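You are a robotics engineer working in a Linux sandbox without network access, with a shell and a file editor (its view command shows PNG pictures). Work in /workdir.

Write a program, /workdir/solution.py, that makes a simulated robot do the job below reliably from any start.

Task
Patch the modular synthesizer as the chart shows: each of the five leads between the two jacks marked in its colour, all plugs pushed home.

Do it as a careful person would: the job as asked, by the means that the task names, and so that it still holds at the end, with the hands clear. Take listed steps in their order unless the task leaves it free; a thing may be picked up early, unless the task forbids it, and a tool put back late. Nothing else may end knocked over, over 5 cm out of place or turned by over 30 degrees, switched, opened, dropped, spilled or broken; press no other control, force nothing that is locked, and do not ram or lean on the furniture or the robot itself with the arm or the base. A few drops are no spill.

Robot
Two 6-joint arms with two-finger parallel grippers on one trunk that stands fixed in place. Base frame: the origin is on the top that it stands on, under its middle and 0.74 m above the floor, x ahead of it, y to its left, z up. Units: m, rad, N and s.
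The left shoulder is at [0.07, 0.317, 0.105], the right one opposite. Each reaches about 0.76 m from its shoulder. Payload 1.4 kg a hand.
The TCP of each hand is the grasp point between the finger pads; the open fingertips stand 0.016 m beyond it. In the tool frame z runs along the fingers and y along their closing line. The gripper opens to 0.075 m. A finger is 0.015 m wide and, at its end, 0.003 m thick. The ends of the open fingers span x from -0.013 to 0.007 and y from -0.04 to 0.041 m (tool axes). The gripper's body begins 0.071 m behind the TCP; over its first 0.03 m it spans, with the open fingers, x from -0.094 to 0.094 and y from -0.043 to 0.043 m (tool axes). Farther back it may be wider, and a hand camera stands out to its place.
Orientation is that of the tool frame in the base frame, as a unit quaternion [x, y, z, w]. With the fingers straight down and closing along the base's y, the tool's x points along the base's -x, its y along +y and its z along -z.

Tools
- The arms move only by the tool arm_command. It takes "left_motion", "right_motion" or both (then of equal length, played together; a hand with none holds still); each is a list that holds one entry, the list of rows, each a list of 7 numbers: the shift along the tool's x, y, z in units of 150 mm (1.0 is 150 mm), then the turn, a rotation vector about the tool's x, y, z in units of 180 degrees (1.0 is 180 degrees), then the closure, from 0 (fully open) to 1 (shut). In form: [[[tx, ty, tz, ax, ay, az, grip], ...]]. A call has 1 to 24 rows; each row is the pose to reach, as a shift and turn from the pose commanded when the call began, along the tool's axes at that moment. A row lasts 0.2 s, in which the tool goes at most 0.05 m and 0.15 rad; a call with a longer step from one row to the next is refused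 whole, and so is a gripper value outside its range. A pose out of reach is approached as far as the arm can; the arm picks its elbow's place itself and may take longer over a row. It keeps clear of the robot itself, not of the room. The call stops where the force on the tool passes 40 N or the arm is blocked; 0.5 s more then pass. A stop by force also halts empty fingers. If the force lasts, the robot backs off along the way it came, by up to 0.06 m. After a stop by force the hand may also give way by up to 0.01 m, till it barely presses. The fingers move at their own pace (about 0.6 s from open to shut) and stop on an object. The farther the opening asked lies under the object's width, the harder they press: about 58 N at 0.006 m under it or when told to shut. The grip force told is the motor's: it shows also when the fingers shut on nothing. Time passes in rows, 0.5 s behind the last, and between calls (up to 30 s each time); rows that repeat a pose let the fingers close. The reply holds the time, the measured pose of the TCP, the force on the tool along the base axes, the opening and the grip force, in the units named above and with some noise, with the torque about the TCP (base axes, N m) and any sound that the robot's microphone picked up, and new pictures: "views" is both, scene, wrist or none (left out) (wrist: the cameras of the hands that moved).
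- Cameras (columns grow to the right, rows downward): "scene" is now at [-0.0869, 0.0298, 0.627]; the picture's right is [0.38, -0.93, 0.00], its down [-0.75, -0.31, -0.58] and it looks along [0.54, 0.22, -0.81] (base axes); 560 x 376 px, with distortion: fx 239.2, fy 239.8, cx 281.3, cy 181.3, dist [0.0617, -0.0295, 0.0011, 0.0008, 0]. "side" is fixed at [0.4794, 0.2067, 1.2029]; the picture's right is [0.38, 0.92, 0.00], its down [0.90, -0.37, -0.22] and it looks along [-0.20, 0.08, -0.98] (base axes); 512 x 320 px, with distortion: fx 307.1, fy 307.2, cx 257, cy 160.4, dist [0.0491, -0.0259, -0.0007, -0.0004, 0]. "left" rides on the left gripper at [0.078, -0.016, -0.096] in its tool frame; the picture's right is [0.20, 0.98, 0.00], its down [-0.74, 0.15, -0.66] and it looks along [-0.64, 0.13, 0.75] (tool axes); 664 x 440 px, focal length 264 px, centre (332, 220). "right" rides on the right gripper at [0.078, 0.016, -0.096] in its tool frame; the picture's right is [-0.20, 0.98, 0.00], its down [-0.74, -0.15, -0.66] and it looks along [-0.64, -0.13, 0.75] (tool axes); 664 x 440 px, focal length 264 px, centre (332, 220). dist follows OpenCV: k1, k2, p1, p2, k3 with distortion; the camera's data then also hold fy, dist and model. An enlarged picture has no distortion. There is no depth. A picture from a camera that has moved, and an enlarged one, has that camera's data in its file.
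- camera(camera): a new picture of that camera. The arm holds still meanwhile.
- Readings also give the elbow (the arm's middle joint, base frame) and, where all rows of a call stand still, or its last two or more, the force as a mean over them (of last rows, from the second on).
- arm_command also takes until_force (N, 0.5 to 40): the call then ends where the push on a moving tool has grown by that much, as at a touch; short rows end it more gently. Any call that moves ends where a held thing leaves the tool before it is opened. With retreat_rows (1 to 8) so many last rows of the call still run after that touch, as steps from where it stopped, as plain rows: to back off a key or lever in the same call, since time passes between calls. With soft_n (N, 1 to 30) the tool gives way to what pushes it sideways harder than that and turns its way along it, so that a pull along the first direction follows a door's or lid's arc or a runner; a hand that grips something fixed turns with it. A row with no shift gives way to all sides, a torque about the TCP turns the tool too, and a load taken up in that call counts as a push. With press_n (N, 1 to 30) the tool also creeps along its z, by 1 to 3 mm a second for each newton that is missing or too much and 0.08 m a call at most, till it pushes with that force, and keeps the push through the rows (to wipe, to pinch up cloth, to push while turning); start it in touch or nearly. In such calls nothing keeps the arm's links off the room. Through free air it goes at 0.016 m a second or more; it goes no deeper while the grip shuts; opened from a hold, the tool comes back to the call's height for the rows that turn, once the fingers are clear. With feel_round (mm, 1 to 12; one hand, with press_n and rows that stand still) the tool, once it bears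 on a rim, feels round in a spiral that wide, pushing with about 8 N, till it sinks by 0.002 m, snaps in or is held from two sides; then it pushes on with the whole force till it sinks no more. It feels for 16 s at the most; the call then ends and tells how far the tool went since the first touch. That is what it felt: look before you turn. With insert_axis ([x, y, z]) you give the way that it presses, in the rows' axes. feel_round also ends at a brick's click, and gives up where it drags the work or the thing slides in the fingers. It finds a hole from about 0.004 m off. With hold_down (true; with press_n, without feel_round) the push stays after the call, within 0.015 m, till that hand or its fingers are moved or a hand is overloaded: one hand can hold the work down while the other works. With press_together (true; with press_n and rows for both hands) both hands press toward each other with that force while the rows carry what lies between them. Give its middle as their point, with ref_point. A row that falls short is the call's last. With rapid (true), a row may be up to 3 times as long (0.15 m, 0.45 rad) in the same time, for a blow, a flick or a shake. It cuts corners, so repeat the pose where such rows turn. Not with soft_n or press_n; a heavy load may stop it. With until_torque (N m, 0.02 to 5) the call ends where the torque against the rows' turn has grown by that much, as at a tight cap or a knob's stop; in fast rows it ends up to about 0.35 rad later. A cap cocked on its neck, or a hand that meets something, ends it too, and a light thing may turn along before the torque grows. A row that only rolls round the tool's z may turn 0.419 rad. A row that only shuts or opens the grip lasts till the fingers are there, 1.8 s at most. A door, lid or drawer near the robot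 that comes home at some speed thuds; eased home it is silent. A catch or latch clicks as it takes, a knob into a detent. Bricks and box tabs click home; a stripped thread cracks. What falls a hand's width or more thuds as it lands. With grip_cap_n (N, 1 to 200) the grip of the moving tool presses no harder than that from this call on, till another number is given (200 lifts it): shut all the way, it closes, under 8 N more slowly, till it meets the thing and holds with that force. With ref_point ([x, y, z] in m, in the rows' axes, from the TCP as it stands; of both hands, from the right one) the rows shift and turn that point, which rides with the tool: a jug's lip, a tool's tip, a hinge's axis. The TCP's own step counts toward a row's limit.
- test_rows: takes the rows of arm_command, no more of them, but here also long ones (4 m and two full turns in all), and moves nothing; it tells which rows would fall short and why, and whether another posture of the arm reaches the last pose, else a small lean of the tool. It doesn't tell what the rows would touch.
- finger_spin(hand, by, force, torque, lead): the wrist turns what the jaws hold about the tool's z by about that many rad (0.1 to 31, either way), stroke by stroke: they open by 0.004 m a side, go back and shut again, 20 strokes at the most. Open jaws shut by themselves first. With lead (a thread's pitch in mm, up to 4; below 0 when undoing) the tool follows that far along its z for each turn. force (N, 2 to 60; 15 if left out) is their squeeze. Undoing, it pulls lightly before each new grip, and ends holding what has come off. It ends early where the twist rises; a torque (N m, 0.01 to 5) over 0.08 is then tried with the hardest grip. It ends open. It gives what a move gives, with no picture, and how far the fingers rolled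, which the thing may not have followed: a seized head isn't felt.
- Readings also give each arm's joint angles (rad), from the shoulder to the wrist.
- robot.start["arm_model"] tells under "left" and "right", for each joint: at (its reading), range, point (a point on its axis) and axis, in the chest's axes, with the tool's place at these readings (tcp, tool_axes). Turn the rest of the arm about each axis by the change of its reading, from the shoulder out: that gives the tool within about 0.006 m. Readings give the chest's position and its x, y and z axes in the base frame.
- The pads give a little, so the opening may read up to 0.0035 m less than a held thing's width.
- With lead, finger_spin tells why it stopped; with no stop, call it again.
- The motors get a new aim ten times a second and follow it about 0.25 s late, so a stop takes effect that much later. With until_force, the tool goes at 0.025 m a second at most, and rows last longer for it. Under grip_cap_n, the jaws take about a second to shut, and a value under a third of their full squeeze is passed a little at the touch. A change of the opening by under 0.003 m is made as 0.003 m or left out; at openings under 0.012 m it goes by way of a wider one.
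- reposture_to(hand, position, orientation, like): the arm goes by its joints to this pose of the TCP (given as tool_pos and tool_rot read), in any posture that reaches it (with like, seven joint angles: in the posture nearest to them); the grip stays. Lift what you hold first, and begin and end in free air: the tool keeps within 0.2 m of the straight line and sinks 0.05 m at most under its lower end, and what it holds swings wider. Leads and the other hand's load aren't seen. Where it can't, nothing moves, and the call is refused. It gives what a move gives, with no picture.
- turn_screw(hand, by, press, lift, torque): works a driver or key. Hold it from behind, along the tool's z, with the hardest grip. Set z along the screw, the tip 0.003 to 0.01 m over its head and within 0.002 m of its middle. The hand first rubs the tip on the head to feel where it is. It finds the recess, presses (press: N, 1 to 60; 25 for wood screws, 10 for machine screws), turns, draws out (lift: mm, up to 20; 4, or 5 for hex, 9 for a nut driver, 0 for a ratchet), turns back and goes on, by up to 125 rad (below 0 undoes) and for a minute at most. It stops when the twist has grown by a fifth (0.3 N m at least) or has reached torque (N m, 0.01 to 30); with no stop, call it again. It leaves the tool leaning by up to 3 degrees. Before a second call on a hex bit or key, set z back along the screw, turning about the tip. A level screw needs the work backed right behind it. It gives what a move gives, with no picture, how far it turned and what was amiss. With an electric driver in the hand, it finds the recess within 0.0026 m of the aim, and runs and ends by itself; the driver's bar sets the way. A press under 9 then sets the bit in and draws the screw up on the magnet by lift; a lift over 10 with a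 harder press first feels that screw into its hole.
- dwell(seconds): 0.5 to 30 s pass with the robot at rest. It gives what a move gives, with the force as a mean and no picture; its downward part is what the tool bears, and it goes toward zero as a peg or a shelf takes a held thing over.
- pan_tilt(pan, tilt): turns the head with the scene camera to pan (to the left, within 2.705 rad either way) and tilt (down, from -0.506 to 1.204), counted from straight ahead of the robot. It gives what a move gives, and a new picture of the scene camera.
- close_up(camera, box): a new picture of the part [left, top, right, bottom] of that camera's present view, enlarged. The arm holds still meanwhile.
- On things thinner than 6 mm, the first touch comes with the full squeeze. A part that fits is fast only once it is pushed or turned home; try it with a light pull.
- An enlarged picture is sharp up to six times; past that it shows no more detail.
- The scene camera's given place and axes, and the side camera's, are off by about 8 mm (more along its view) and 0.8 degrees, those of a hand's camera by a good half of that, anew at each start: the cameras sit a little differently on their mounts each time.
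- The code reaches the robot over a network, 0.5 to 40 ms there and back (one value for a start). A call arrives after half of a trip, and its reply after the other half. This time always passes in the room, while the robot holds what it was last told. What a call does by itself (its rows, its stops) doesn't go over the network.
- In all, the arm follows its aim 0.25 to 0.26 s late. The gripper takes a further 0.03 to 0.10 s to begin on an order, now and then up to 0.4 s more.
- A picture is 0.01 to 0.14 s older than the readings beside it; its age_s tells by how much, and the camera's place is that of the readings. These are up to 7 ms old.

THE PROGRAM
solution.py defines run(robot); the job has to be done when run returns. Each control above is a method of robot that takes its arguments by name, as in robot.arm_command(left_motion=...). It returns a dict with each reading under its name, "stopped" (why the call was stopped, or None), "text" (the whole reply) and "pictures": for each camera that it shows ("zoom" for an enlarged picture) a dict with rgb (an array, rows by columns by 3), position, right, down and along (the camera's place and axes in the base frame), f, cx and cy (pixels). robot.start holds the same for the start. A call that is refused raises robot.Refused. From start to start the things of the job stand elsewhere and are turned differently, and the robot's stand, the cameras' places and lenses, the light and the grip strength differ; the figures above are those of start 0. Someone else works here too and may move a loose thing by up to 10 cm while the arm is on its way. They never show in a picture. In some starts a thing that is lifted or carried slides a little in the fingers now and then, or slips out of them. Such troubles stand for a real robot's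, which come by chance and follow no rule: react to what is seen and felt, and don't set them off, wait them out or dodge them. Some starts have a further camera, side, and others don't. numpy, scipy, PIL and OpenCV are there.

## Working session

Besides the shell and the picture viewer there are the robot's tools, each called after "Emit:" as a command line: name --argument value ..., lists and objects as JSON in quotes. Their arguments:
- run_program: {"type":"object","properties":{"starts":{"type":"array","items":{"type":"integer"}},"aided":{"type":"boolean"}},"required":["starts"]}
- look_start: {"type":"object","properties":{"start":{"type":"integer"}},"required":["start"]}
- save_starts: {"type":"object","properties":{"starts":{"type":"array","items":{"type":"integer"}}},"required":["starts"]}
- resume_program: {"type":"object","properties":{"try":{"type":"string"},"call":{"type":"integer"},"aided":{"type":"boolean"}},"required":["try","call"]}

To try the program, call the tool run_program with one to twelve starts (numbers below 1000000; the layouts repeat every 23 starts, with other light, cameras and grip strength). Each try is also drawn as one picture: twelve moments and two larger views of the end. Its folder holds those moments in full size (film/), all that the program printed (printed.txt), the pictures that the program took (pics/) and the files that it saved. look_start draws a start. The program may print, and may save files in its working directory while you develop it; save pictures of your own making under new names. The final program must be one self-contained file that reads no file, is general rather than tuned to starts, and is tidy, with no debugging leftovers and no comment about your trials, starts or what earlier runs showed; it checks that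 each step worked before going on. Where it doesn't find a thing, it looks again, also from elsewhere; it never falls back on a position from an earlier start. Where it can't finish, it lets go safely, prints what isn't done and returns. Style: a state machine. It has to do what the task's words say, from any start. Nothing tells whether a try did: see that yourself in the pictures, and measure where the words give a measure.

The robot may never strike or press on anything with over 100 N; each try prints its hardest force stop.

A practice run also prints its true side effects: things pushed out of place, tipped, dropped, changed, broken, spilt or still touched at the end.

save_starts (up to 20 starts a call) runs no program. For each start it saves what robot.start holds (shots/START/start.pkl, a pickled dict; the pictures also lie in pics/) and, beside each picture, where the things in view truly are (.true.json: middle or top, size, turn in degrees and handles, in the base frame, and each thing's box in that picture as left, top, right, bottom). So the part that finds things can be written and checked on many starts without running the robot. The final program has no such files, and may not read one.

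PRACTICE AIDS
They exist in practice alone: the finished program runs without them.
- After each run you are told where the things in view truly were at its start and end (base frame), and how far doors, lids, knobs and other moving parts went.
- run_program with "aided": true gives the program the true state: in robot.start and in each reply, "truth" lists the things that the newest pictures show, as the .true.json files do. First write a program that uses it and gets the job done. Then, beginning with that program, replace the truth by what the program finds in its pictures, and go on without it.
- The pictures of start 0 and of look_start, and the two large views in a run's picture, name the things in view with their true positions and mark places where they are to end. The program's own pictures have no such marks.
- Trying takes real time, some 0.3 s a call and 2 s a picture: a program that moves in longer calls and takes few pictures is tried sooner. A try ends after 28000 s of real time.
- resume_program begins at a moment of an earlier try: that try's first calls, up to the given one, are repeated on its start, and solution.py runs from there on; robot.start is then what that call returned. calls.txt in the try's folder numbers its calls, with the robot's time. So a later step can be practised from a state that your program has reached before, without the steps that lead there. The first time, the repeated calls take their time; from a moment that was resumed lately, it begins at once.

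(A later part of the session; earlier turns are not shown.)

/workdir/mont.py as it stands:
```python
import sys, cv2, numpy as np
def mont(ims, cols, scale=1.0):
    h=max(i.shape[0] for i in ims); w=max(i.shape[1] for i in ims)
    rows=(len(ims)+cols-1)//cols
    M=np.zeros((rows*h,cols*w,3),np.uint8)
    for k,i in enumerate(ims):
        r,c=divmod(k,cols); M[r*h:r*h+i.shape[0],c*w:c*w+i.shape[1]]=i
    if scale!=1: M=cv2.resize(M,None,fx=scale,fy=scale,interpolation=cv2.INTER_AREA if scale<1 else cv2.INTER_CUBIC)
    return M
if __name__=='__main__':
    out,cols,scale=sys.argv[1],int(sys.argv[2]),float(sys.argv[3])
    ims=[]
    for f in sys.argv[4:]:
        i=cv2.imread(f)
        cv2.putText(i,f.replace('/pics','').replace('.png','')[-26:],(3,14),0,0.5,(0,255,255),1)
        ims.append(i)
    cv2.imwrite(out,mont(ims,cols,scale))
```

View /workdir/v/a.png

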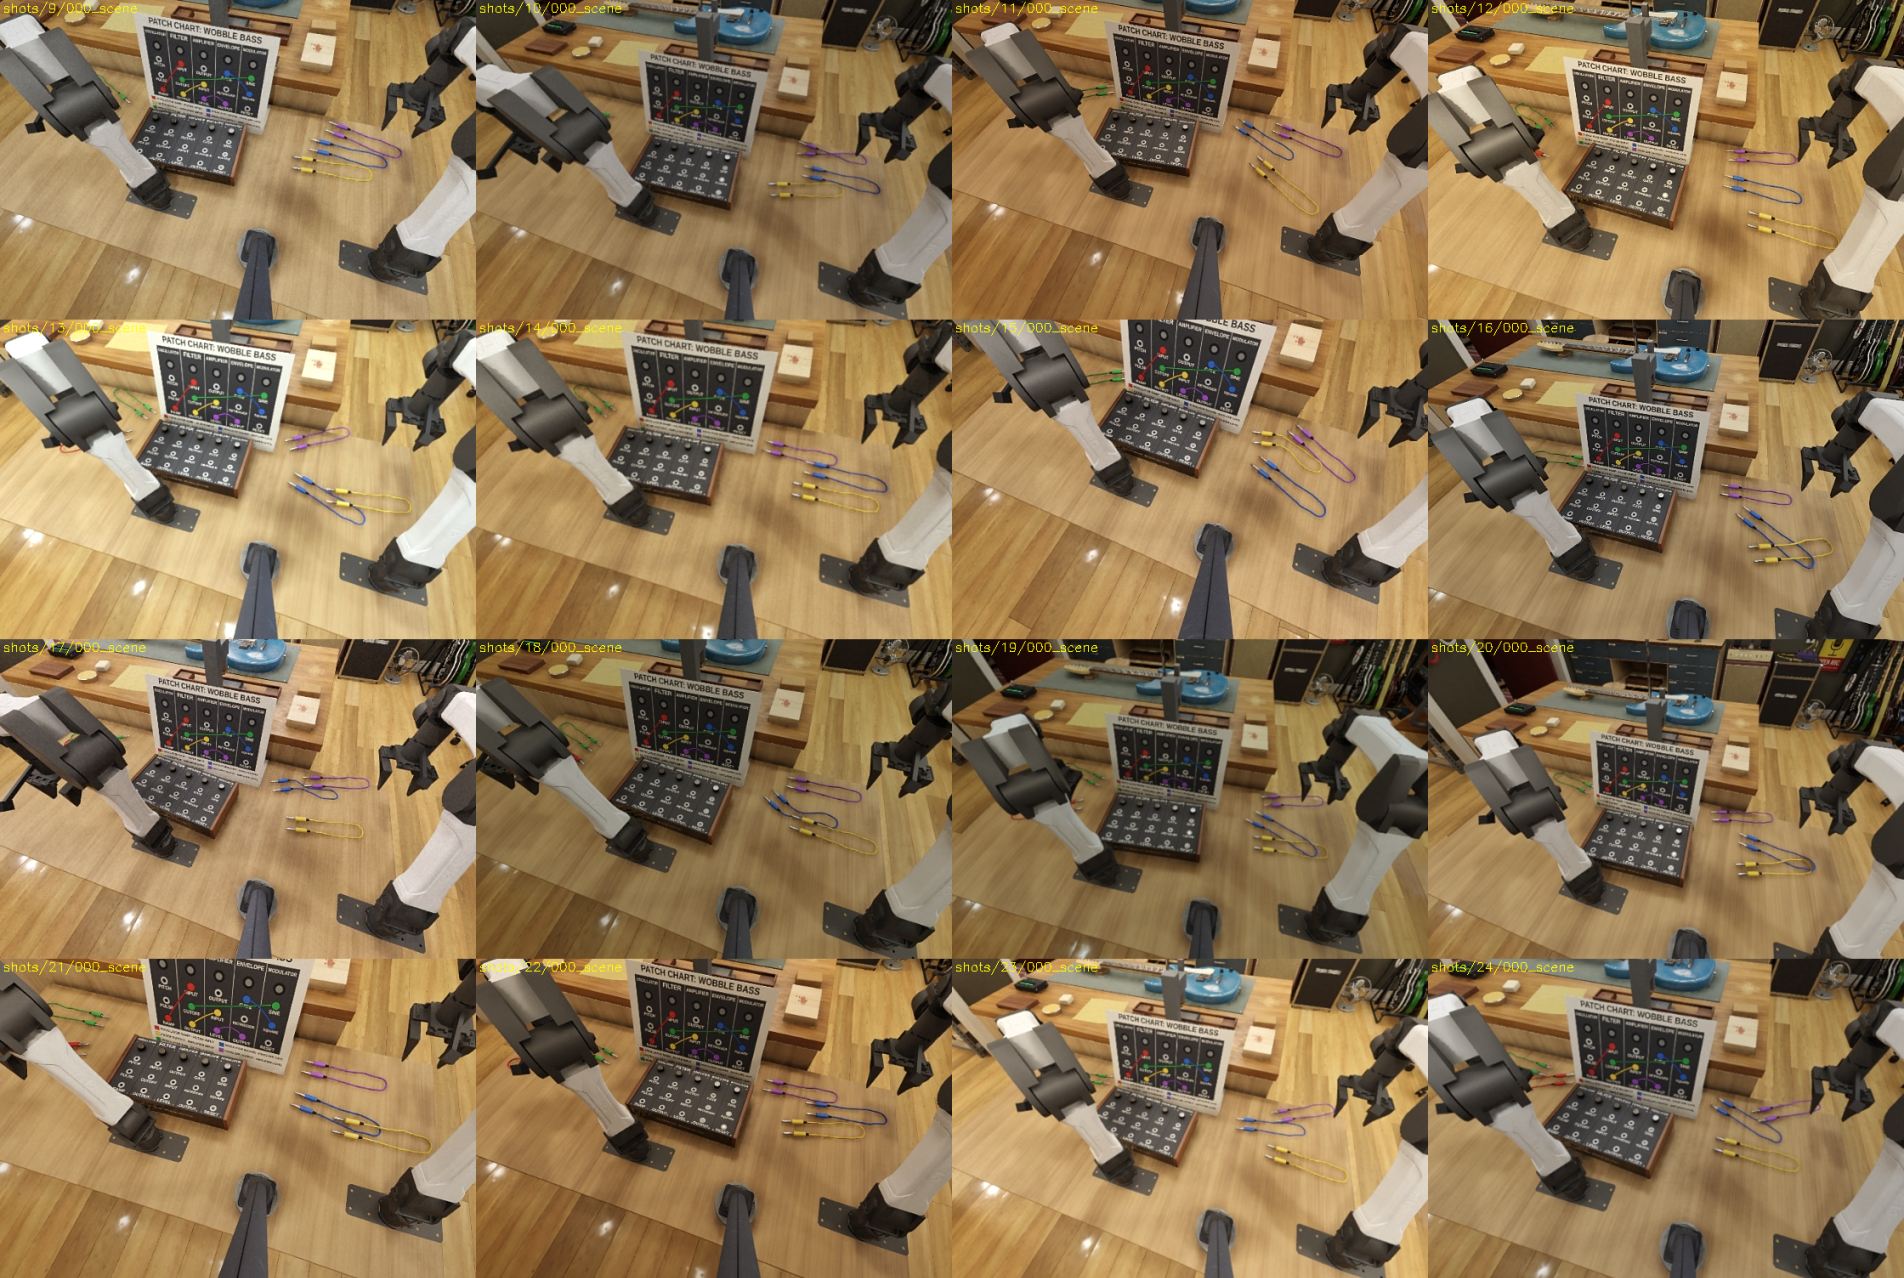

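```bash
cd /workdir; cat > solution.py <<'E'
import numpy as np
def run(robot):
    print([m for m in dir(robot) if not m.startswith('_')])
    r=robot.close_up(camera='scene', box=[190,45,350,185])
    print(r['text']); print({k:(v if k!='rgb' else v.shape) for k,v in r['pictures']['zoom'].items()})
    r=robot.close_up(camera='scene', box=[170,130,310,245])
    r=robot.close_up(camera='side', box=[200,110,320,200])
    r=robot.close_up(camera='right', box=[460,70,600,190])
    print(r['text']); print({k:(v if k!='rgb' else v.shape) for k,v in r['pictures']['zoom'].items()})
    r=robot.close_up(camera='left', box=[0,0,300,280])
    r=robot.test_rows(right_motion=[[[0,0,-1,0,0,0,0],[0,3,-1,0,0,0,0],[0,5,-1,0,0,0,0]]])
    print(r)
    r=robot.arm_command(right_motion=[[[0,0,-0.2,0,0,0,0],[0,0,-0.4,0,0,0,0.5]]])
    print(r)
E
```

```text
(no output)
```

Emit:
run_program --starts '[0]' --aided true

```text
start 0: the program ran to its end; ended at 1 s after 7 calls; force stops 0; side effects: none; picture: runs/003_start0/film.png
truly, at the start (base frame, m): red patch lead middle [0.25, 0.752, 0.003]; red patch plug middle [0.289, 0.633, 0.007], turned -169.0 degrees; red patch plug middle [0.249, 0.627, 0.007], turned -169.0 degrees; yellow patch lead middle [0.272, -0.258, 0.003]; yellow patch plug middle [0.257, -0.134, 0.007], turned 0.0 degrees; yellow patch plug middle [0.297, -0.136, 0.007], turned -1.0 degrees; green patch lead middle [0.371, 0.716, 0.003]; green patch plug middle [0.412, 0.597, 0.007], turned -168.0 degrees; green patch plug middle [0.373, 0.591, 0.007], turned -168.0 degrees; blue patch lead middle [0.383, -0.141, 0.003]; blue patch plug middle [0.339, -0.024, 0.007], turned 14.0 degrees; blue patch plug middle [0.378, -0.016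, 0.007], turned 15.0 degrees; purple patch lead middle [0.5, -0.245, 0.003]; purple patch plug middle [0.421, -0.148, 0.007], turned -152.0 degrees; purple patch plug middle [0.455, -0.129, 0.007], turned 29.0 degrees; modular synthesizer middle [0.23, 0.317, 0.04], turned -92.0 degrees
truly, at the end (base frame, m): red patch lead middle [0.25, 0.752, 0.003]; red patch plug middle [0.289, 0.633, 0.007], turned -169.0 degrees; red patch plug middle [0.249, 0.627, 0.007], turned -169.0 degrees; yellow patch lead middle [0.272, -0.258, 0.003]; yellow patch plug middle [0.257, -0.134, 0.007], turned 0.0 degrees; yellow patch plug middle [0.297, -0.136, 0.007], turned -1.0 degrees; green patch lead middle [0.371, 0.716, 0.003]; green patch plug middle [0.412, 0.597, 0.007], turned -168.0 degrees; green patch plug middle [0.373, 0.591, 0.007], turned -168.0 degrees; blue patch lead middle [0.383, -0.141, 0.003]; blue patch plug middle [0.339, -0.024, 0.007], turned 14.0 degrees; blue patch plug middle [0.378, -0.016, 0.007], turned 15.0 degrees; purple patch lead middle [0.5, -0.245, 0.003]; purple patch plug middle [0.421, -0.148, 0.007], turned -152.0 degrees; purple patch plug middle [0.455, -0.129, 0.007], turned 29.0 degrees; modular synthesizer middle [0.23, 0.317, 0.04], turned -92.0 degrees
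[0.244, 0.662, 0.007], [0.283, 0.668, 0.007], [0.255, 0.83, 0.002], [0.224, 0.823, 0.002]], 'top_z': 0.007}, {'name': 'red patch plug', 'centre': [0.289, 0.633, 0.007], 'size': [0.014, 0.014, 0.075], 'yaw': -169.0, 'tilt': 90, 'foot_top_z': [0.0, 0.014]}, {'name': 'red patch plug', 'centre': [0.249, 0.627, 0.007], 'size': [0.014, 0.014, 0.075], 'yaw': -169.0, 'tilt': 90, 'foot_top_z': [0.0, 0.014]}, {'name': 'yellow patch lead', 'centre': [0.272, -0.258, 0.003], 'corners': [[0.287, -0.33, 0.002], [0.295, -0.171, 0.007], [0.255, -0.169, 0.007], [0.252, -0.326, 0.002]], 'top_z': 0.007}, {'name': 'yellow patch plug', 'centre': [0.257, -0.134, 0.007], 'size': [0.014, 0.014, 0.075], 'yaw': 0.0, 'tilt': 90, 'foot_top_z': [0.0, 0.014]}, {'name': 'yellow patch plug', 'centre': [0.297, -0.136, 0.007], 'size': [0.014, 0.014, 0.075], 'yaw': -1.0, 'tilt': 90, 'foot_top_z': [0.0, 0.014]}, {'name': 'green patch lead', 'centre': [0.371, 0.716, 0.003], 'corners': [[0.366, 0.626, 0.007], [0.406, 0.632, 0.007], [0.378, 0.789, 0.002], [0.346, 0.784, 0.002]], 'top_z': 0.007}, {'name': 'green patch plug', 'centre': [0.412, 0.597, 0.007], 'size': [0.014, 0.014, 0.075], 'yaw': -168.0, 'tilt': 90, 'foot_top_z': [0.0, 0.014]}, {'name': 'green patch plug', 'centre': [0.373, 0.591, 0.007], 'size': [0.014, 0.014, 0.075], 'yaw': -168.0, 'tilt': 90, 'foot_top_z': [0.0, 0.014]}, {'name': 'blue patch lead', 'centre': [0.383, -0.141, 0.003], 'corners': [[0.385, -0.216, 0.002], [0.413, -0.205, 0.002], [0.385, -0.051, 0.007], [0.346, -0.059, 0.007]], 'top_z': 0.007}, {'name': 'blue patch plug', 'centre': [0.339, -0.024, 0.007], 'size': [0.014, 0.014, 0.075], 'yaw': 14.0, 'tilt': 90, 'foot_top_z': [0.0, 0.014]}, {'name': 'blue patch plug', 'centre': [0.378, -0.016, 0.007], 'size': [0.014, 0.014, 0.075], 'yaw':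 15.0, 'tilt': 90, 'foot_top_z': [0.0, 0.014]}, {'name': 'purple patch lead', 'centre': [0.5, -0.245, 0.003], 'corners': [[0.52, -0.313, 0.002], [0.551, -0.297, 0.0], [0.473, -0.159, 0.007], [0.438, -0.179, 0.007]], 'top_z': 0.007}, {'name': 'purple patch plug', 'centre': [0.421, -0.148, 0.007], 'size': [0.014, 0.014, 0.075], 'yaw': -152.0, 'tilt': 90, 'foot_top_z': [0.0, 0.014]}, {'name': 'purple patch plug', 'centre': [0.455, -0.129, 0.007], 'size': [0.014, 0.014, 0.075], 'yaw': 29.0, 'tilt': 90, 'foot_top_z': [0.0, 0.014]}, {'name': 'modular synthesizer', 'centre': [0.23, 0.317, 0.04], 'size': [0.334, 0.19, 0.08], 'yaw': -92.0, 'tilt': 0, 'foot_top_z': [0.0, 0.08]}], 'pictures': {}}
```

```bash
cd /workdir; ls -R runs/003_start0 | head -50; cut -c1-900 runs/003_start0/printed.txt; cat runs/003_start0/calls.txt; python3 mont.py v/a.png 3 0.9 runs/003_start0/pics/*zoom*.png
```

```text
runs/003_start0:
calls.txt
film
film.png
pics
printed.txt
solution.py

runs/003_start0/film:
00_0s.png
01_0s.png
02_0s.png
03_0s.png
04_0s.png
05_0s.png
06_1s.png
07_1s.png
08_1s.png
09_1s.png
10_1s.png
11_1s.png

runs/003_start0/pics:
000_left.json
000_left.png
000_right.json
000_right.png
000_scene.json
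000_scene.png
000_side.json
000_side.png
001_zoom.json
001_zoom.png
002_zoom.json
002_zoom.png
003_zoom.json
003_zoom.png
004_zoom.json
004_zoom.png
005_zoom.json
005_zoom.png
['Refused', 'start']
2.73 times; it has an f, cx and cy of its own
{'position': array([-0.0869,  0.0298,  0.627 ]), 'right': array([ 0.3777, -0.9259,  0.    ]), 'down': array([-0.7521, -0.3068, -0.5832]), 'along': array([ 0.54  ,  0.2203, -0.8123]), 'f': 652.2, 'cx': 310.3, 'cy': 365.2, 'age_s': 0.097, 'rgb': (375, 560, 3)}
3.67 times; it has an f, cx and cy of its own
{'position': array([ 0.3222, -0.2823,  0.2162]), 'right': array([1.888e-01, 9.820e-01, 5.000e-04]), 'down': array([ 0.7601, -0.1466,  0.633 ]), 'along': array([ 0.6217, -0.1191, -0.7742]), 'f': 966.3, 'cx': -394.0, 'cy': 550.0, 'age_s': 0.101, 'rgb': (440, 664, 3)}
{'stopped': None, 'text': 'right hand would fall short: row 1, 2, 3 (row 1: joint 4 at its end (1 is at the shoulder); short by 0.125 m and 0.0 rad; no clear posture reaches the last pose from here)', 'right hand would fall short': 'row 1, 2, 3 (row 1: joint 4 at its end (1 is at the shoulder); short by 0.125 m and 0.0 rad; no clear posture reaches the last pose from here)', 'truth': [{'name': 'red patch lead', 'centre': [0.25, 0.752, 0.003], 'corners': [[0.244, 0.662, 0.007], [0.283, 0.668, 0.007], [0.255, 0.83, 0.002], [0.224, 0.823, 0.002]], 'top_z': 0.007}, {'name': 'red patch plug', 'centre': [0.289, 0.633, 0.007], 'size': [0.014, 0.014, 0.075], 'yaw': -169.0, 'tilt': 90, 'foot_top_z': [0.0, 0.014]}, {'name': 'red patch plug', 'centre': [0.249, 0.627, 0.007], 'size': [0.014, 0.014, 0.075], 'yaw': -169.0, 'tilt': 90, 'foot_top_z': [0.0, 0.014]}, {'name': 'yellow patch lead', 'centre'
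{'stopped': None, 'text': "time: 1.1\nleft_tool_pos: [0.1599, 0.5369, 0.1272]\nleft_tool_rot: [0.0, 1.0, 0.005, 0.002]\nleft_contact_force: [-0.3, 0.0, 0.6]\nleft_moment: [0.01, 0.02, 0.0]\nleft_opening: 0.075\nleft_grip_force: 0.0\nleft_joint angles: [-1.023, 0.009, 0.0, 1.806, 1.316, 1.574, -1.025]\nleft_elbow: [0.072, 0.319, 0.3689]\nright_tool_pos: [0.4058, -0.2973, 0.1442]\nright_tool_rot: [-0.007, 1.0, 0.003, 0.009]\nright_contact_force: [-0.9, -0.4, -0.7]\nright_moment: [-0.03, -0.16, -0.03]\nright_opening: 0.0381\nright_grip_force: 0.2\nright_joint angles: [0.005, 0.459, 0.0, 1.178, 1.485, 1.564, -0.009]\nright_elbow: [0.197, -0.2991, 0.3421]\nright hand out of reach, approached as far as the arm can: row 2 (row 2: joint 4 at its end (1 is at the shoulder); short by 0.032 m and 0.0 rad)\nright joints allow a turn about the tool's z of: [2.094, -2.094]\nchest position: [-0.0001, 0
1 0.1 s close_up
2 0.1 s close_up
3 0.1 s close_up
4 0.1 s close_up
5 0.2 s close_up
6 0.2 s test_rows
7 1.1 s arm_command
```

View /workdir/v/a.png

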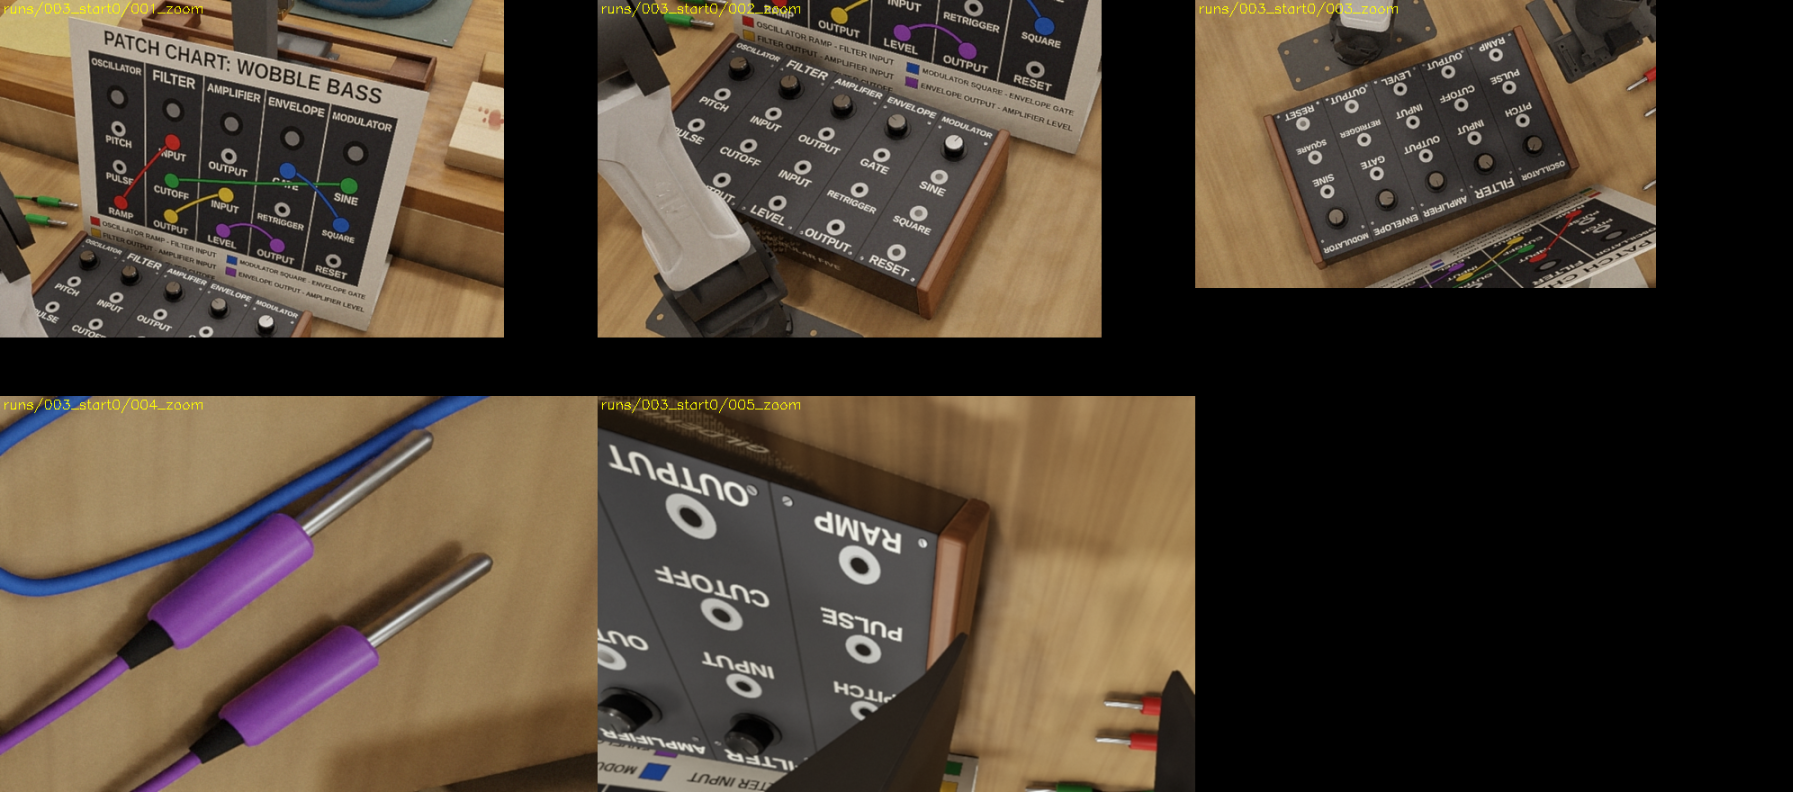

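```bash
cd /workdir; cat > kin.py <<'E'
import numpy as np, pickle
from scipy.spatial.transform import Rotation as Rot
def rv(v): return Rot.from_rotvec(v).as_matrix()
class Kin:
    def __init__(s, start, hand):
        m=start['arm_model'][hand]
        s.idx=[0,1,3,4,5,6]
        c=np.array(start['chest position']); A=np.array(start['chest axes']).T
        s.at=np.array(m['at'])[s.idx]; s.rng=np.array(m['range'])[s.idx]
        s.pt=np.array(m['point'])[s.idx]@A.T+c; s.ax=np.array(m['axis'])[s.idx]@A.T
        s.ax/=np.linalg.norm(s.ax,axis=1)[:,None]
        s.tcp=A@np.array(m['tcp'])+c; s.R0=Rot.from_matrix(A@np.array(m['tool_axes']).T).as_matrix()
    def fk(s,q,full=False):
        R=np.eye(3); t=np.zeros(3); P=[];AX=[]
        for i in range(6):
            p=R@s.pt[i]+t; a=R@s.ax[i]; P.append(p); AX.append(a)
            Q=rv(a*(q[i]-s.at[i])); R=Q@R; t=Q@(t-p)+p
        out=(R@s.tcp+t, R@s.R0)
        return out+(np.array(P),np.array(AX)) if full else out
    def ik(s,p,R,q0,it=60,margin=0.0):
        q=np.array(q0,float)
        for _ in range(it):
            pp,RR,P,AX=s.fk(q,True)
            e=np.r_[p-pp,0.2*Rot.from_matrix(R@RR.T).as_rotvec()]
            if np.linalg.norm(e)<1e-4: break
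            J=np.vstack([np.cross(AX,pp-P).T,0.2*AX.T])
            dq=np.linalg.solve(J.T@J+1e-5*np.eye(6),J.T@e)
            dq*=min(1,0.5/np.abs(dq).max())
            q=np.clip(q+dq,s.rng[:,0]+margin,s.rng[:,1]-margin)
        return q,np.linalg.norm(e)
E
python3 - <<'E'
from kin import *
np.set_printoptions(precision=4,suppress=True,linewidth=150)
st=pickle.load(open('shots/0/start.pkl','rb'))
for h in ('left','right'):
    k=Kin(st,h)
    p,R,P,AX=k.fk([0,0,np.pi/2,0,np.pi/2,0],True)
    print(h,p,'\n',R,'\n',P,'\n',AX)
k=Kin(st,'left')
D=np.diag([-1.,1,-1])
for tilt in (0,10,20,30,-10,-20,-30):
  print('tilt',tilt)
  out=[]
  for r in (0.06,0.1,0.15,0.2,0.25,0.3,0.35,0.4,0.45,0.5,0.55,0.6,0.65):
    zs=[]
    q=[0,0,1.8,1.3,1.57,0]
    for z in np.arange(0,0.4,0.01):
        q,e=k.ik(np.array([0.06+r,0.3,z]),rv([0,-np.radians(tilt),0])@D,q,it=30)
        if e<1e-3: zs.append(z)
    out.append('%.2f:%s'%(r,'%.2f-%.2f'%(min(zs),max(zs)) if zs else '-'))
  print('  ',' '.join(out))
E
```

```text
left [0.5652 0.3002 0.3849] 
 [[-0.0001 -0.0001  1.    ]
 [ 0.      1.      0.0001]
 [-1.      0.     -0.0001]] 
 [[0.0599 0.3001 0.064 ]
 [0.0799 0.3001 0.1049]
 [0.0799 0.3    0.3689]
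 [0.3249 0.3    0.4289]
 [0.3989 0.3001 0.4684]
 [0.4342 0.3001 0.4288]] 
 [[ 0.      0.     -1.    ]
 [-0.      1.      0.    ]
 [-0.      1.     -0.    ]
 [-0.      1.     -0.    ]
 [-0.     -0.      1.    ]
 [-1.     -0.0001  0.0001]]
right [ 0.5653 -0.2999  0.3849] 
 [[-0.0002 -0.0001  1.    ]
 [ 0.0001  1.      0.0001]
 [-1.      0.0001 -0.0002]] 
 [[ 0.0599 -0.2999  0.064 ]
 [ 0.0799 -0.2998  0.1049]
 [ 0.0799 -0.2999  0.3689]
 [ 0.325  -0.2999  0.4289]
 [ 0.399  -0.2998  0.4684]
 [ 0.4343 -0.2998  0.4288]] 
 [[ 0.      0.      1.    ]
 [-0.0001  1.      0.    ]
 [-0.0001  1.      0.    ]
 [-0.0001  1.      0.    ]
 [-0.0001 -0.     -1.    ]
 [ 1.      0.0001 -0.0002]]
tilt 0
   0.06:0.00-0.12 0.10:0.00-0.15 0.15:0.00-0.17 0.20:0.00-0.17 0.25:0.00-0.17 0.30:0.00-0.16 0.35:0.00-0.14 0.40:0.00-0.11 0.45:0.00-0.05 0.50:- 0.55:- 0.60:- 0.65:-
tilt 10
   0.06:0.00-0.13 0.10:0.00-0.17 0.15:0.00-0.19 0.20:0.00-0.21 0.25:0.00-0.21 0.30:0.00-0.21 0.35:0.00-0.20 0.40:0.00-0.17 0.45:0.00-0.12 0.50:0.00-0.04 0.55:- 0.60:- 0.65:-
tilt 20
   0.06:0.00-0.15 0.10:0.00-0.19 0.15:0.00-0.23 0.20:0.00-0.25 0.25:0.00-0.26 0.30:0.00-0.26 0.35:0.00-0.25 0.40:0.00-0.22 0.45:0.00-0.19 0.50:0.00-0.13 0.55:0.00-0.03 0.60:- 0.65:-
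tilt 30
   0.06:0.01-0.17 0.10:0.00-0.22 0.15:0.00-0.26 0.20:0.00-0.29 0.25:0.00-0.30 0.30:0.00-0.30 0.35:0.00-0.30 0.40:0.00-0.28 0.45:0.00-0.25 0.50:0.00-0.20 0.55:0.00-0.13 0.60:0.00-0.01 0.65:-
tilt -10
   0.06:0.00-0.11 0.10:0.00-0.13 0.15:0.00-0.14 0.20:0.00-0.14 0.25:0.00-0.14 0.30:0.00-0.12 0.35:0.00-0.09 0.40:0.00-0.04 0.45:- 0.50:- 0.55:- 0.60:- 0.65:-
tilt -20
   0.06:0.00-0.10 0.10:0.00-0.11 0.15:0.00-0.12 0.20:0.00-0.11 0.25:0.00-0.10 0.30:0.00-0.07 0.35:0.00-0.02 0.40:- 0.45:- 0.50:- 0.55:- 0.60:- 0.65:-
tilt -30
   0.06:0.00-0.10 0.10:0.00-0.10 0.15:0.00-0.10 0.20:0.00-0.08 0.25:0.00-0.05 0.30:0.00-0.01 0.35:- 0.40:- 0.45:- 0.50:- 0.55:- 0.60:- 0.65:-
```

```bash
cd /workdir; mkdir -p exp; cat > lib0.py <<'E'
import numpy as np, pickle, time
from scipy.spatial.transform import Rotation as Rot
np.set_printoptions(precision=4,suppress=True,linewidth=170)
def rv(v): return Rot.from_rotvec(v).as_matrix()
def logR(R): return Rot.from_matrix(R).as_rotvec()
DOWN=np.diag([-1.,1,-1])
def Rz(d): return rv([0,0,np.radians(d)])
def Ry(d): return rv([0,np.radians(d),0])
def Rx(d): return rv([np.radians(d),0,0])
class Arm:
    def __init__(s,robot,hand):
        s.robot,s.hand=robot,hand; s.grip=0.0
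        s.take(robot.start); s.cp,s.cR=s.p.copy(),s.R.copy()
    def take(s,r):
        s.r=r; h=s.hand
        s.p=np.array(r[h+'_tool_pos']); s.R=Rot.from_quat(r[h+'_tool_rot']).as_matrix()
        s.F=np.array(r[h+'_contact_force']); s.M=np.array(r[h+'_moment']); s.open=r[h+'_opening']; s.gf=r[h+'_grip_force']; s.q=np.array(r[h+'_joint angles'])
    def extra(s):
        return [l for l in s.r['text'].split('\n') if not l.startswith(('left_','right_','chest','head','time')) and 'joints allow' not in l]
    def path(s,poses,grip=None,v=0.03,w=0.1,hold=0,**kw):
        if grip is not None: s.grip=grip
        pts=[]; p0,R0=s.cp,s.cR
        for p,R in poses:
            p=np.array(p,float); d=logR(R0.T@R)
            n=max(1,int(np.ceil(max(np.linalg.norm(p-p0)/v,np.linalg.norm(d)/w))))
            pts+=[(p0+(p-p0)*k/n,R0@rv(d*k/n)) for k in range(1,n+1)]
            p0,R0=p,R
        pts+=[pts[-1]]*hold
        while pts:
            ch,pts=pts[:24],pts[24:]
            rows=[[*(s.cR.T@(p-s.cp)/0.15),*(logR(s.cR.T@R)/np.pi),s.grip] for p,R in ch]
            r=s.robot.arm_command(**{s.hand+'_motion':[[[float(x) for x in row] for row in rows]]},**kw)
            s.take(r); s.cp,s.cR=ch[-1]
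            if r['stopped'] or 'out of reach' in r['text']:
                s.cp,s.cR=s.p.copy(),s.R.copy(); break
        return r
    def go(s,p,R=None,**kw): return s.path([(p,s.cR if R is None else R)],**kw)
    def repo(s,p,R,**kw):
        r=s.robot.reposture_to(hand=s.hand,position=[float(x) for x in p],orientation=[float(x) for x in Rot.from_matrix(R).as_quat()],**kw)
        s.take(r); s.cp,s.cR=np.array(p,float),R.copy(); return r
    def say(s,tag=''):
        print(tag,'t%.1f'%s.r['time'],'p',s.p,'err mm',np.round((s.p-s.cp)*1e3,1),'deg',np.round(np.degrees(logR(s.R@s.cR.T)),1),'F',s.F,'open',s.open,s.gf,s.extra())
def proj(pic,P):
    d=np.atleast_2d(P)-pic['position']; z=d@pic['along']
    return np.c_[pic['cx']+pic['f']*(d@pic['right'])/z,pic['cy']+pic['f']*(d@pic['down'])/z]
def zoom(robot,cam,pic,P,half):
    u,v=proj(pic,P)[0]; h,w=pic['rgb'].shape[:2]; hw=half*w/h
    u=np.clip(u,hw,w-hw); v=np.clip(v,half,h-half)
    return robot.close_up(camera=cam,box=[float(u-hw),float(v-half),float(u+hw),float(v+half)])
E
cat > exp/e1.py <<'E'
def run(robot):
    R=Arm(robot,'right'); L=Arm(robot,'left')
    sc=robot.pan_tilt(pan=-0.2,tilt=0.9)['pictures']['scene']; sd=robot.start['pictures']['side']
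    t=time.time()
    R.go([0.3,-0.1,0.12],DOWN); R.say('down')
    print('real',time.time()-t)
    for i,Rr in enumerate([Rz(45)@Ry(-80)@DOWN@Rz(0), Rz(45)@Ry(-80)@DOWN@Rz(90),Rz(45)@Ry(-80)@DOWN@Rz(-90)]):
        R.go([0.36,0.0,0.3],Rr,grip=0.81 if i else 0); R.say('pose')
        c=R.p+R.R@[-0.02,0,-0.07]
        zoom(robot,'scene',sc,c,75); zoom(robot,'side',sd,c,40)
    robot.camera(camera='right')
    R.go([0.3,-0.1,0.12],DOWN); R.say('down')
    for ax in range(3):
        for d in (1,1,1,1,1,1,-1,-1,-1,-1,-1,-1,-1,-1):
            p=R.cp.copy(); p[ax]+=d*0.001; R.go(p); print(ax,d,np.round((R.p-[0.3,-0.1,0.12])*1e3,1),R.F)
    print('real',time.time()-t)
E
cat lib0.py exp/e1.py > solution.py
```

```text
(no output)
```

Emit:
run_program --starts '[0]'

```text
start 0: the program ran to its end; ended at 56 s after 57 calls; force stops 0; side effects: none; picture: runs/004_start0/film.png
truly, at the start (base frame, m): red patch lead middle [0.25, 0.752, 0.003]; red patch plug middle [0.289, 0.633, 0.007], turned -169.0 degrees; red patch plug middle [0.249, 0.627, 0.007], turned -169.0 degrees; yellow patch lead middle [0.272, -0.258, 0.003]; yellow patch plug middle [0.257, -0.134, 0.007], turned 0.0 degrees; yellow patch plug middle [0.297, -0.136, 0.007], turned -1.0 degrees; green patch lead middle [0.371, 0.716, 0.003]; green patch plug middle [0.412, 0.597, 0.007], turned -168.0 degrees; green patch plug middle [0.373, 0.591, 0.007], turned -168.0 degrees; blue patch lead middle [0.383, -0.141, 0.003]; blue patch plug middle [0.339, -0.024, 0.007], turned 14.0 degrees; blue patch plug middle [0.378, -0.016, 0.007], turned 15.0 degrees; purple patch lead middle [0.5, -0.245, 0.003]; purple patch plug middle [0.421, -0.148, 0.007], turned -152.0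 degrees; purple patch plug middle [0.455, -0.129, 0.007], turned 29.0 degrees; modular synthesizer middle [0.23, 0.317, 0.04], turned -92.0 degrees
truly, at the end (base frame, m): red patch lead middle [0.25, 0.752, 0.003]; red patch plug middle [0.289, 0.633, 0.007], turned -169.0 degrees; red patch plug middle [0.249, 0.627, 0.007], turned -169.0 degrees; yellow patch lead middle [0.272, -0.258, 0.003]; yellow patch plug middle [0.257, -0.134, 0.007], turned 0.0 degrees; yellow patch plug middle [0.297, -0.136, 0.007], turned -1.0 degrees; green patch lead middle [0.371, 0.716, 0.003]; green patch plug middle [0.412, 0.597, 0.007], turned -168.0 degrees; green patch plug middle [0.373, 0.591, 0.007], turned -168.0 degrees; blue patch lead middle [0.383, -0.141, 0.003]; blue patch plug middle [0.339, -0.024, 0.007], turned 14.0 degrees; blue patch plug middle [0.378, -0.016, 0.007], turned 15.0 degrees; purple patch lead middle [0.5, -0.245, 0.003]; purple patch plug middle [0.421, -0.148, 0.007], turned -152.0 degrees; purple patch plug middle [0.455, -0.129, 0.007], turned 29.0 degrees; modular synthesizer middle [0.23, 0.317, 0.04], turned -92.0 degrees
down t3.6 p [ 0.2977 -0.0993  0.1206] err mm [-2.3  0.7  0.6] deg [ 0.3  0.2 -0.2] F [ 0.4 -0.1 -0.1] open 0.075 0.1 []
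real 1.4399957656860352
pose t7.3 p [0.3609 0.0005 0.2997] err mm [ 0.9  0.5 -0.3] deg [-0.2  0.3 -0.3] F [1.2 1.8 2.4] open 0.075 0.0 []
pose t11.1 p [0.3609 0.0002 0.3   ] err mm [0.9 0.2 0. ] deg [-0.1  0.  -0. ] F [1.1 0.8 1.4] open 0.0143 0.1 []
pose t18.6 p [ 0.3609 -0.001   0.2984] err mm [ 0.9 -1.  -1.6] deg [-0.2  0.1  0. ] F [1.1 2.8 1.8] open 0.0143 0.1 []
down t25.1 p [ 0.2993 -0.1003  0.1216] err mm [-0.7 -0.3  1.6] deg [-0.  -0.3  0.3] F [ 1.   0.1 -0.2] open 0.0143 0.0 []
0 1 [-0.2 -0.7  1.3] [-0.8 -0.6 -0.5]
0 1 [ 2.  -0.5  0.4] [-2.6 -1.  -0.5]
0 1 [ 2.3 -0.9 -0.3] [-1.1 -0.7  0.5]
0 1 [ 2.6 -1.5 -0.2] [-0.7 -1.4  0.5]
0 1 [ 4.1 -1.1 -1. ] [-0.1 -0.5 -0.8]
0 1 [ 4.9 -0.9 -0.8] [-1.6 -1.2 -1. ]
0 -1 [ 4.1 -0.2 -0.3] [ 0.9 -0.3  0.2]
0 -1 [ 4.7 -0.9 -0.5] [-0.6 -0.7 -0.5]
0 -1 [ 3.6 -0.5 -0.3] [1.1 0.1 0.7]
0 -1 [ 3.1 -0.6 -0.6] [1.7 1.2 0.4]
0 -1 [ 1.8 -0.7 -1. ] [3.1 0.7 0.3]
0 -1 [ 1.  -1.4 -0.9] [1.3 0.4 0.1]
0 -1 [-0.7 -1.7 -0.7] [2.7 1.  0.6]
0 -1 [-1.8 -1.3 -0.7] [1.6 1.6 0.8]
1 1 [-2.1 -0.9 -0.8] [-1.  -0.8 -0.6]
1 1 [-1.3  0.6  0.4] [-2.  -2.4 -0.9]
1 1 [-1.2  0.5  0.4] [-0.8 -0.1 -1.2]
1 1 [-1.8  2.6  0.9] [-0.8 -0.7 -0.6]
1 1 [-1.9  3.9  1.3] [-1.1 -1.1 -1.3]
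1 1 [-2.3  4.3  1.3] [-0.7 -1.6 -1. ]
1 -1 [-2.1  4.   1.3] [ 0.1 -0.9  0.5]
1 -1 [-1.7  3.8  1.1] [-0.2 -0.4  0.9]
1 -1 [-2.   3.7  0.9] [ 0.9 -0.6  0.2]
1 -1 [-2.1  2.8  0.5] [0.4 1.1 0.5]
1 -1 [-1.9  1.8  0.4] [ 0.3  1.5 -0.4]
1 -1 [-1.9  0.  -0.3] [1.6 2.  2. ]
1 -1 [-2.  -0.9 -0.1] [1.4 1.2 0.5]
1 -1 [-2.  -1.6  0. ] [0.4 1.  1.5]
2 1 [-1.7 -2.4 -0.2] [0.6 0.8 0.9]
2 1 [-2.  -2.9  0.3] [-3.  -1.5 -3.1]
2 1 [-2.6 -2.7  1.3] [-0.3  0.9 -0.1]
2 1 [-2.3 -2.3  2.2] [1.7 1.3 0.2]
2 1 [-2.7 -2.8  2.9] [ 0.4 -0.1 -0.8]
2 1 [-2.3 -2.2  4. ] [ 0.5 -0.7 -0.5]
2 -1 [-1.8 -2.6  3.9] [1.2 0.7 0.2]
2 -1 [-2.4 -2.2  3.3] [1.3 1.9 1.2]
2 -1 [-2.  -1.9  3. ] [-0.1 -0.5 -0.2]
2 -1 [-1.9 -2.2  3.1] [-0.1  0.1  0.1]
2 -1 [-2.1 -2.3  0.5] [-0.2  1.7  1.6]
2 -1 [-2.2 -2.4  0.4] [0.2 0.3 0.6]
2 -1 [-2.1 -2.4 -0.8] [0.8 0.5 0. ]
2 -1 [-2.2 -2.5 -1. ] [1.3 1.  1.1]
real 41.48104429244995
```

```bash
cd /workdir; python3 mont.py v/a.png 3 1 $(ls runs/004_start0/pics/*zoom.png) $(ls runs/004_start0/pics/*right.png | tail -1)
```

```text
(no output)
```

View /workdir/v/a.png

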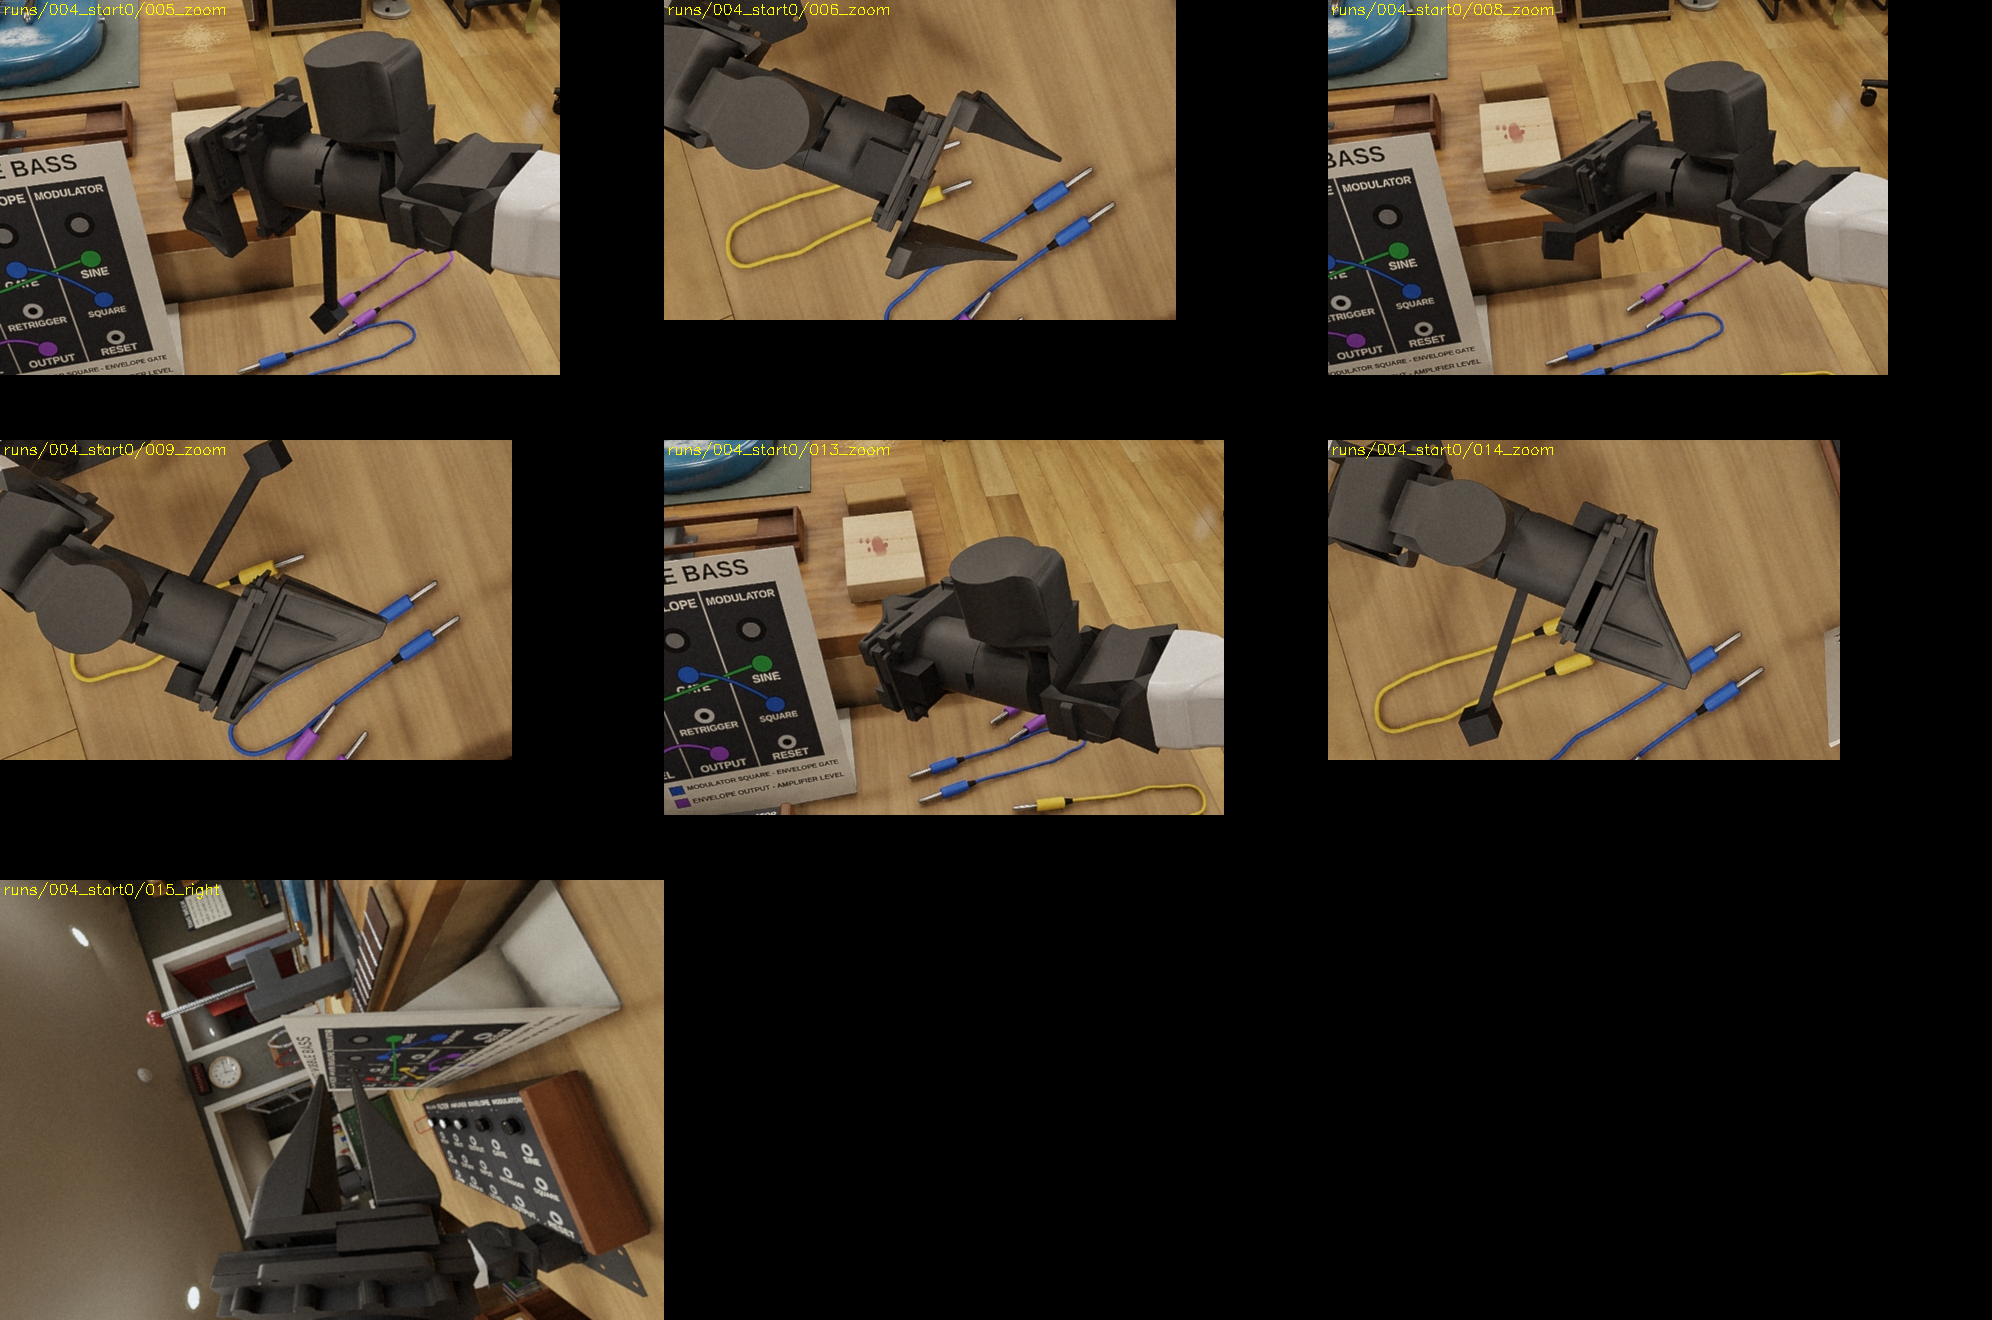

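```bash
cd /workdir; cat > exp/e2.py <<'E'
def run(robot):
    R=Arm(robot,'right'); L=Arm(robot,'left')
    sc=robot.start['pictures']['scene']; sd=robot.start['pictures']['side']
    sy=[t for t in robot.start['truth'] if 'synth' in t['name']][0]; c=np.array(sy['centre']); print(sy)
    L.go([0.1,0.56,0.14],Rz(30)@DOWN); L.say('away')
    zoom(robot,'scene',sc,c,55); zoom(robot,'side',sd,c,40)
    zoom(robot,'scene',sc,c+[0.17,0,0.12],75); zoom(robot,'side',sd,c+[0.17,0,0.1],60)
    for p,Rr in [(c+[0.0,-0.3,0.12],Rz(60)@Ry(-30)@DOWN@Rz(-30)),(c+[0.0,-0.27,0.05],Rz(70)@Ry(-35)@DOWN@Rz(-20))]:
        R.go(p+[0,0,0.05],Rr); R.go(p,Rr); R.say('look'); pic=robot.camera(camera='right')['pictures']['right']; zoom(robot,'right',pic,c,110)
    R.go([0.3,-0.25,0.14],DOWN)
    L.go([0.2,0.5,0.17],Ry(-10)@DOWN); L.say('')
    for p,Rr in [(c+[0.0,0.0,0.13],Ry(-5)@DOWN),(c+[0.0,0,0.13],Rz(90)@DOWN),(c+[0.0,0,0.13],Rz(-90)@DOWN)]:
        L.go(p,Rr); L.say('look'); robot.camera(camera='left');  zoom(robot,'scene',sc,c+[0,0,0.1],120)
E
cat lib0.py exp/e2.py > solution.py
```

```text
(no output)
```

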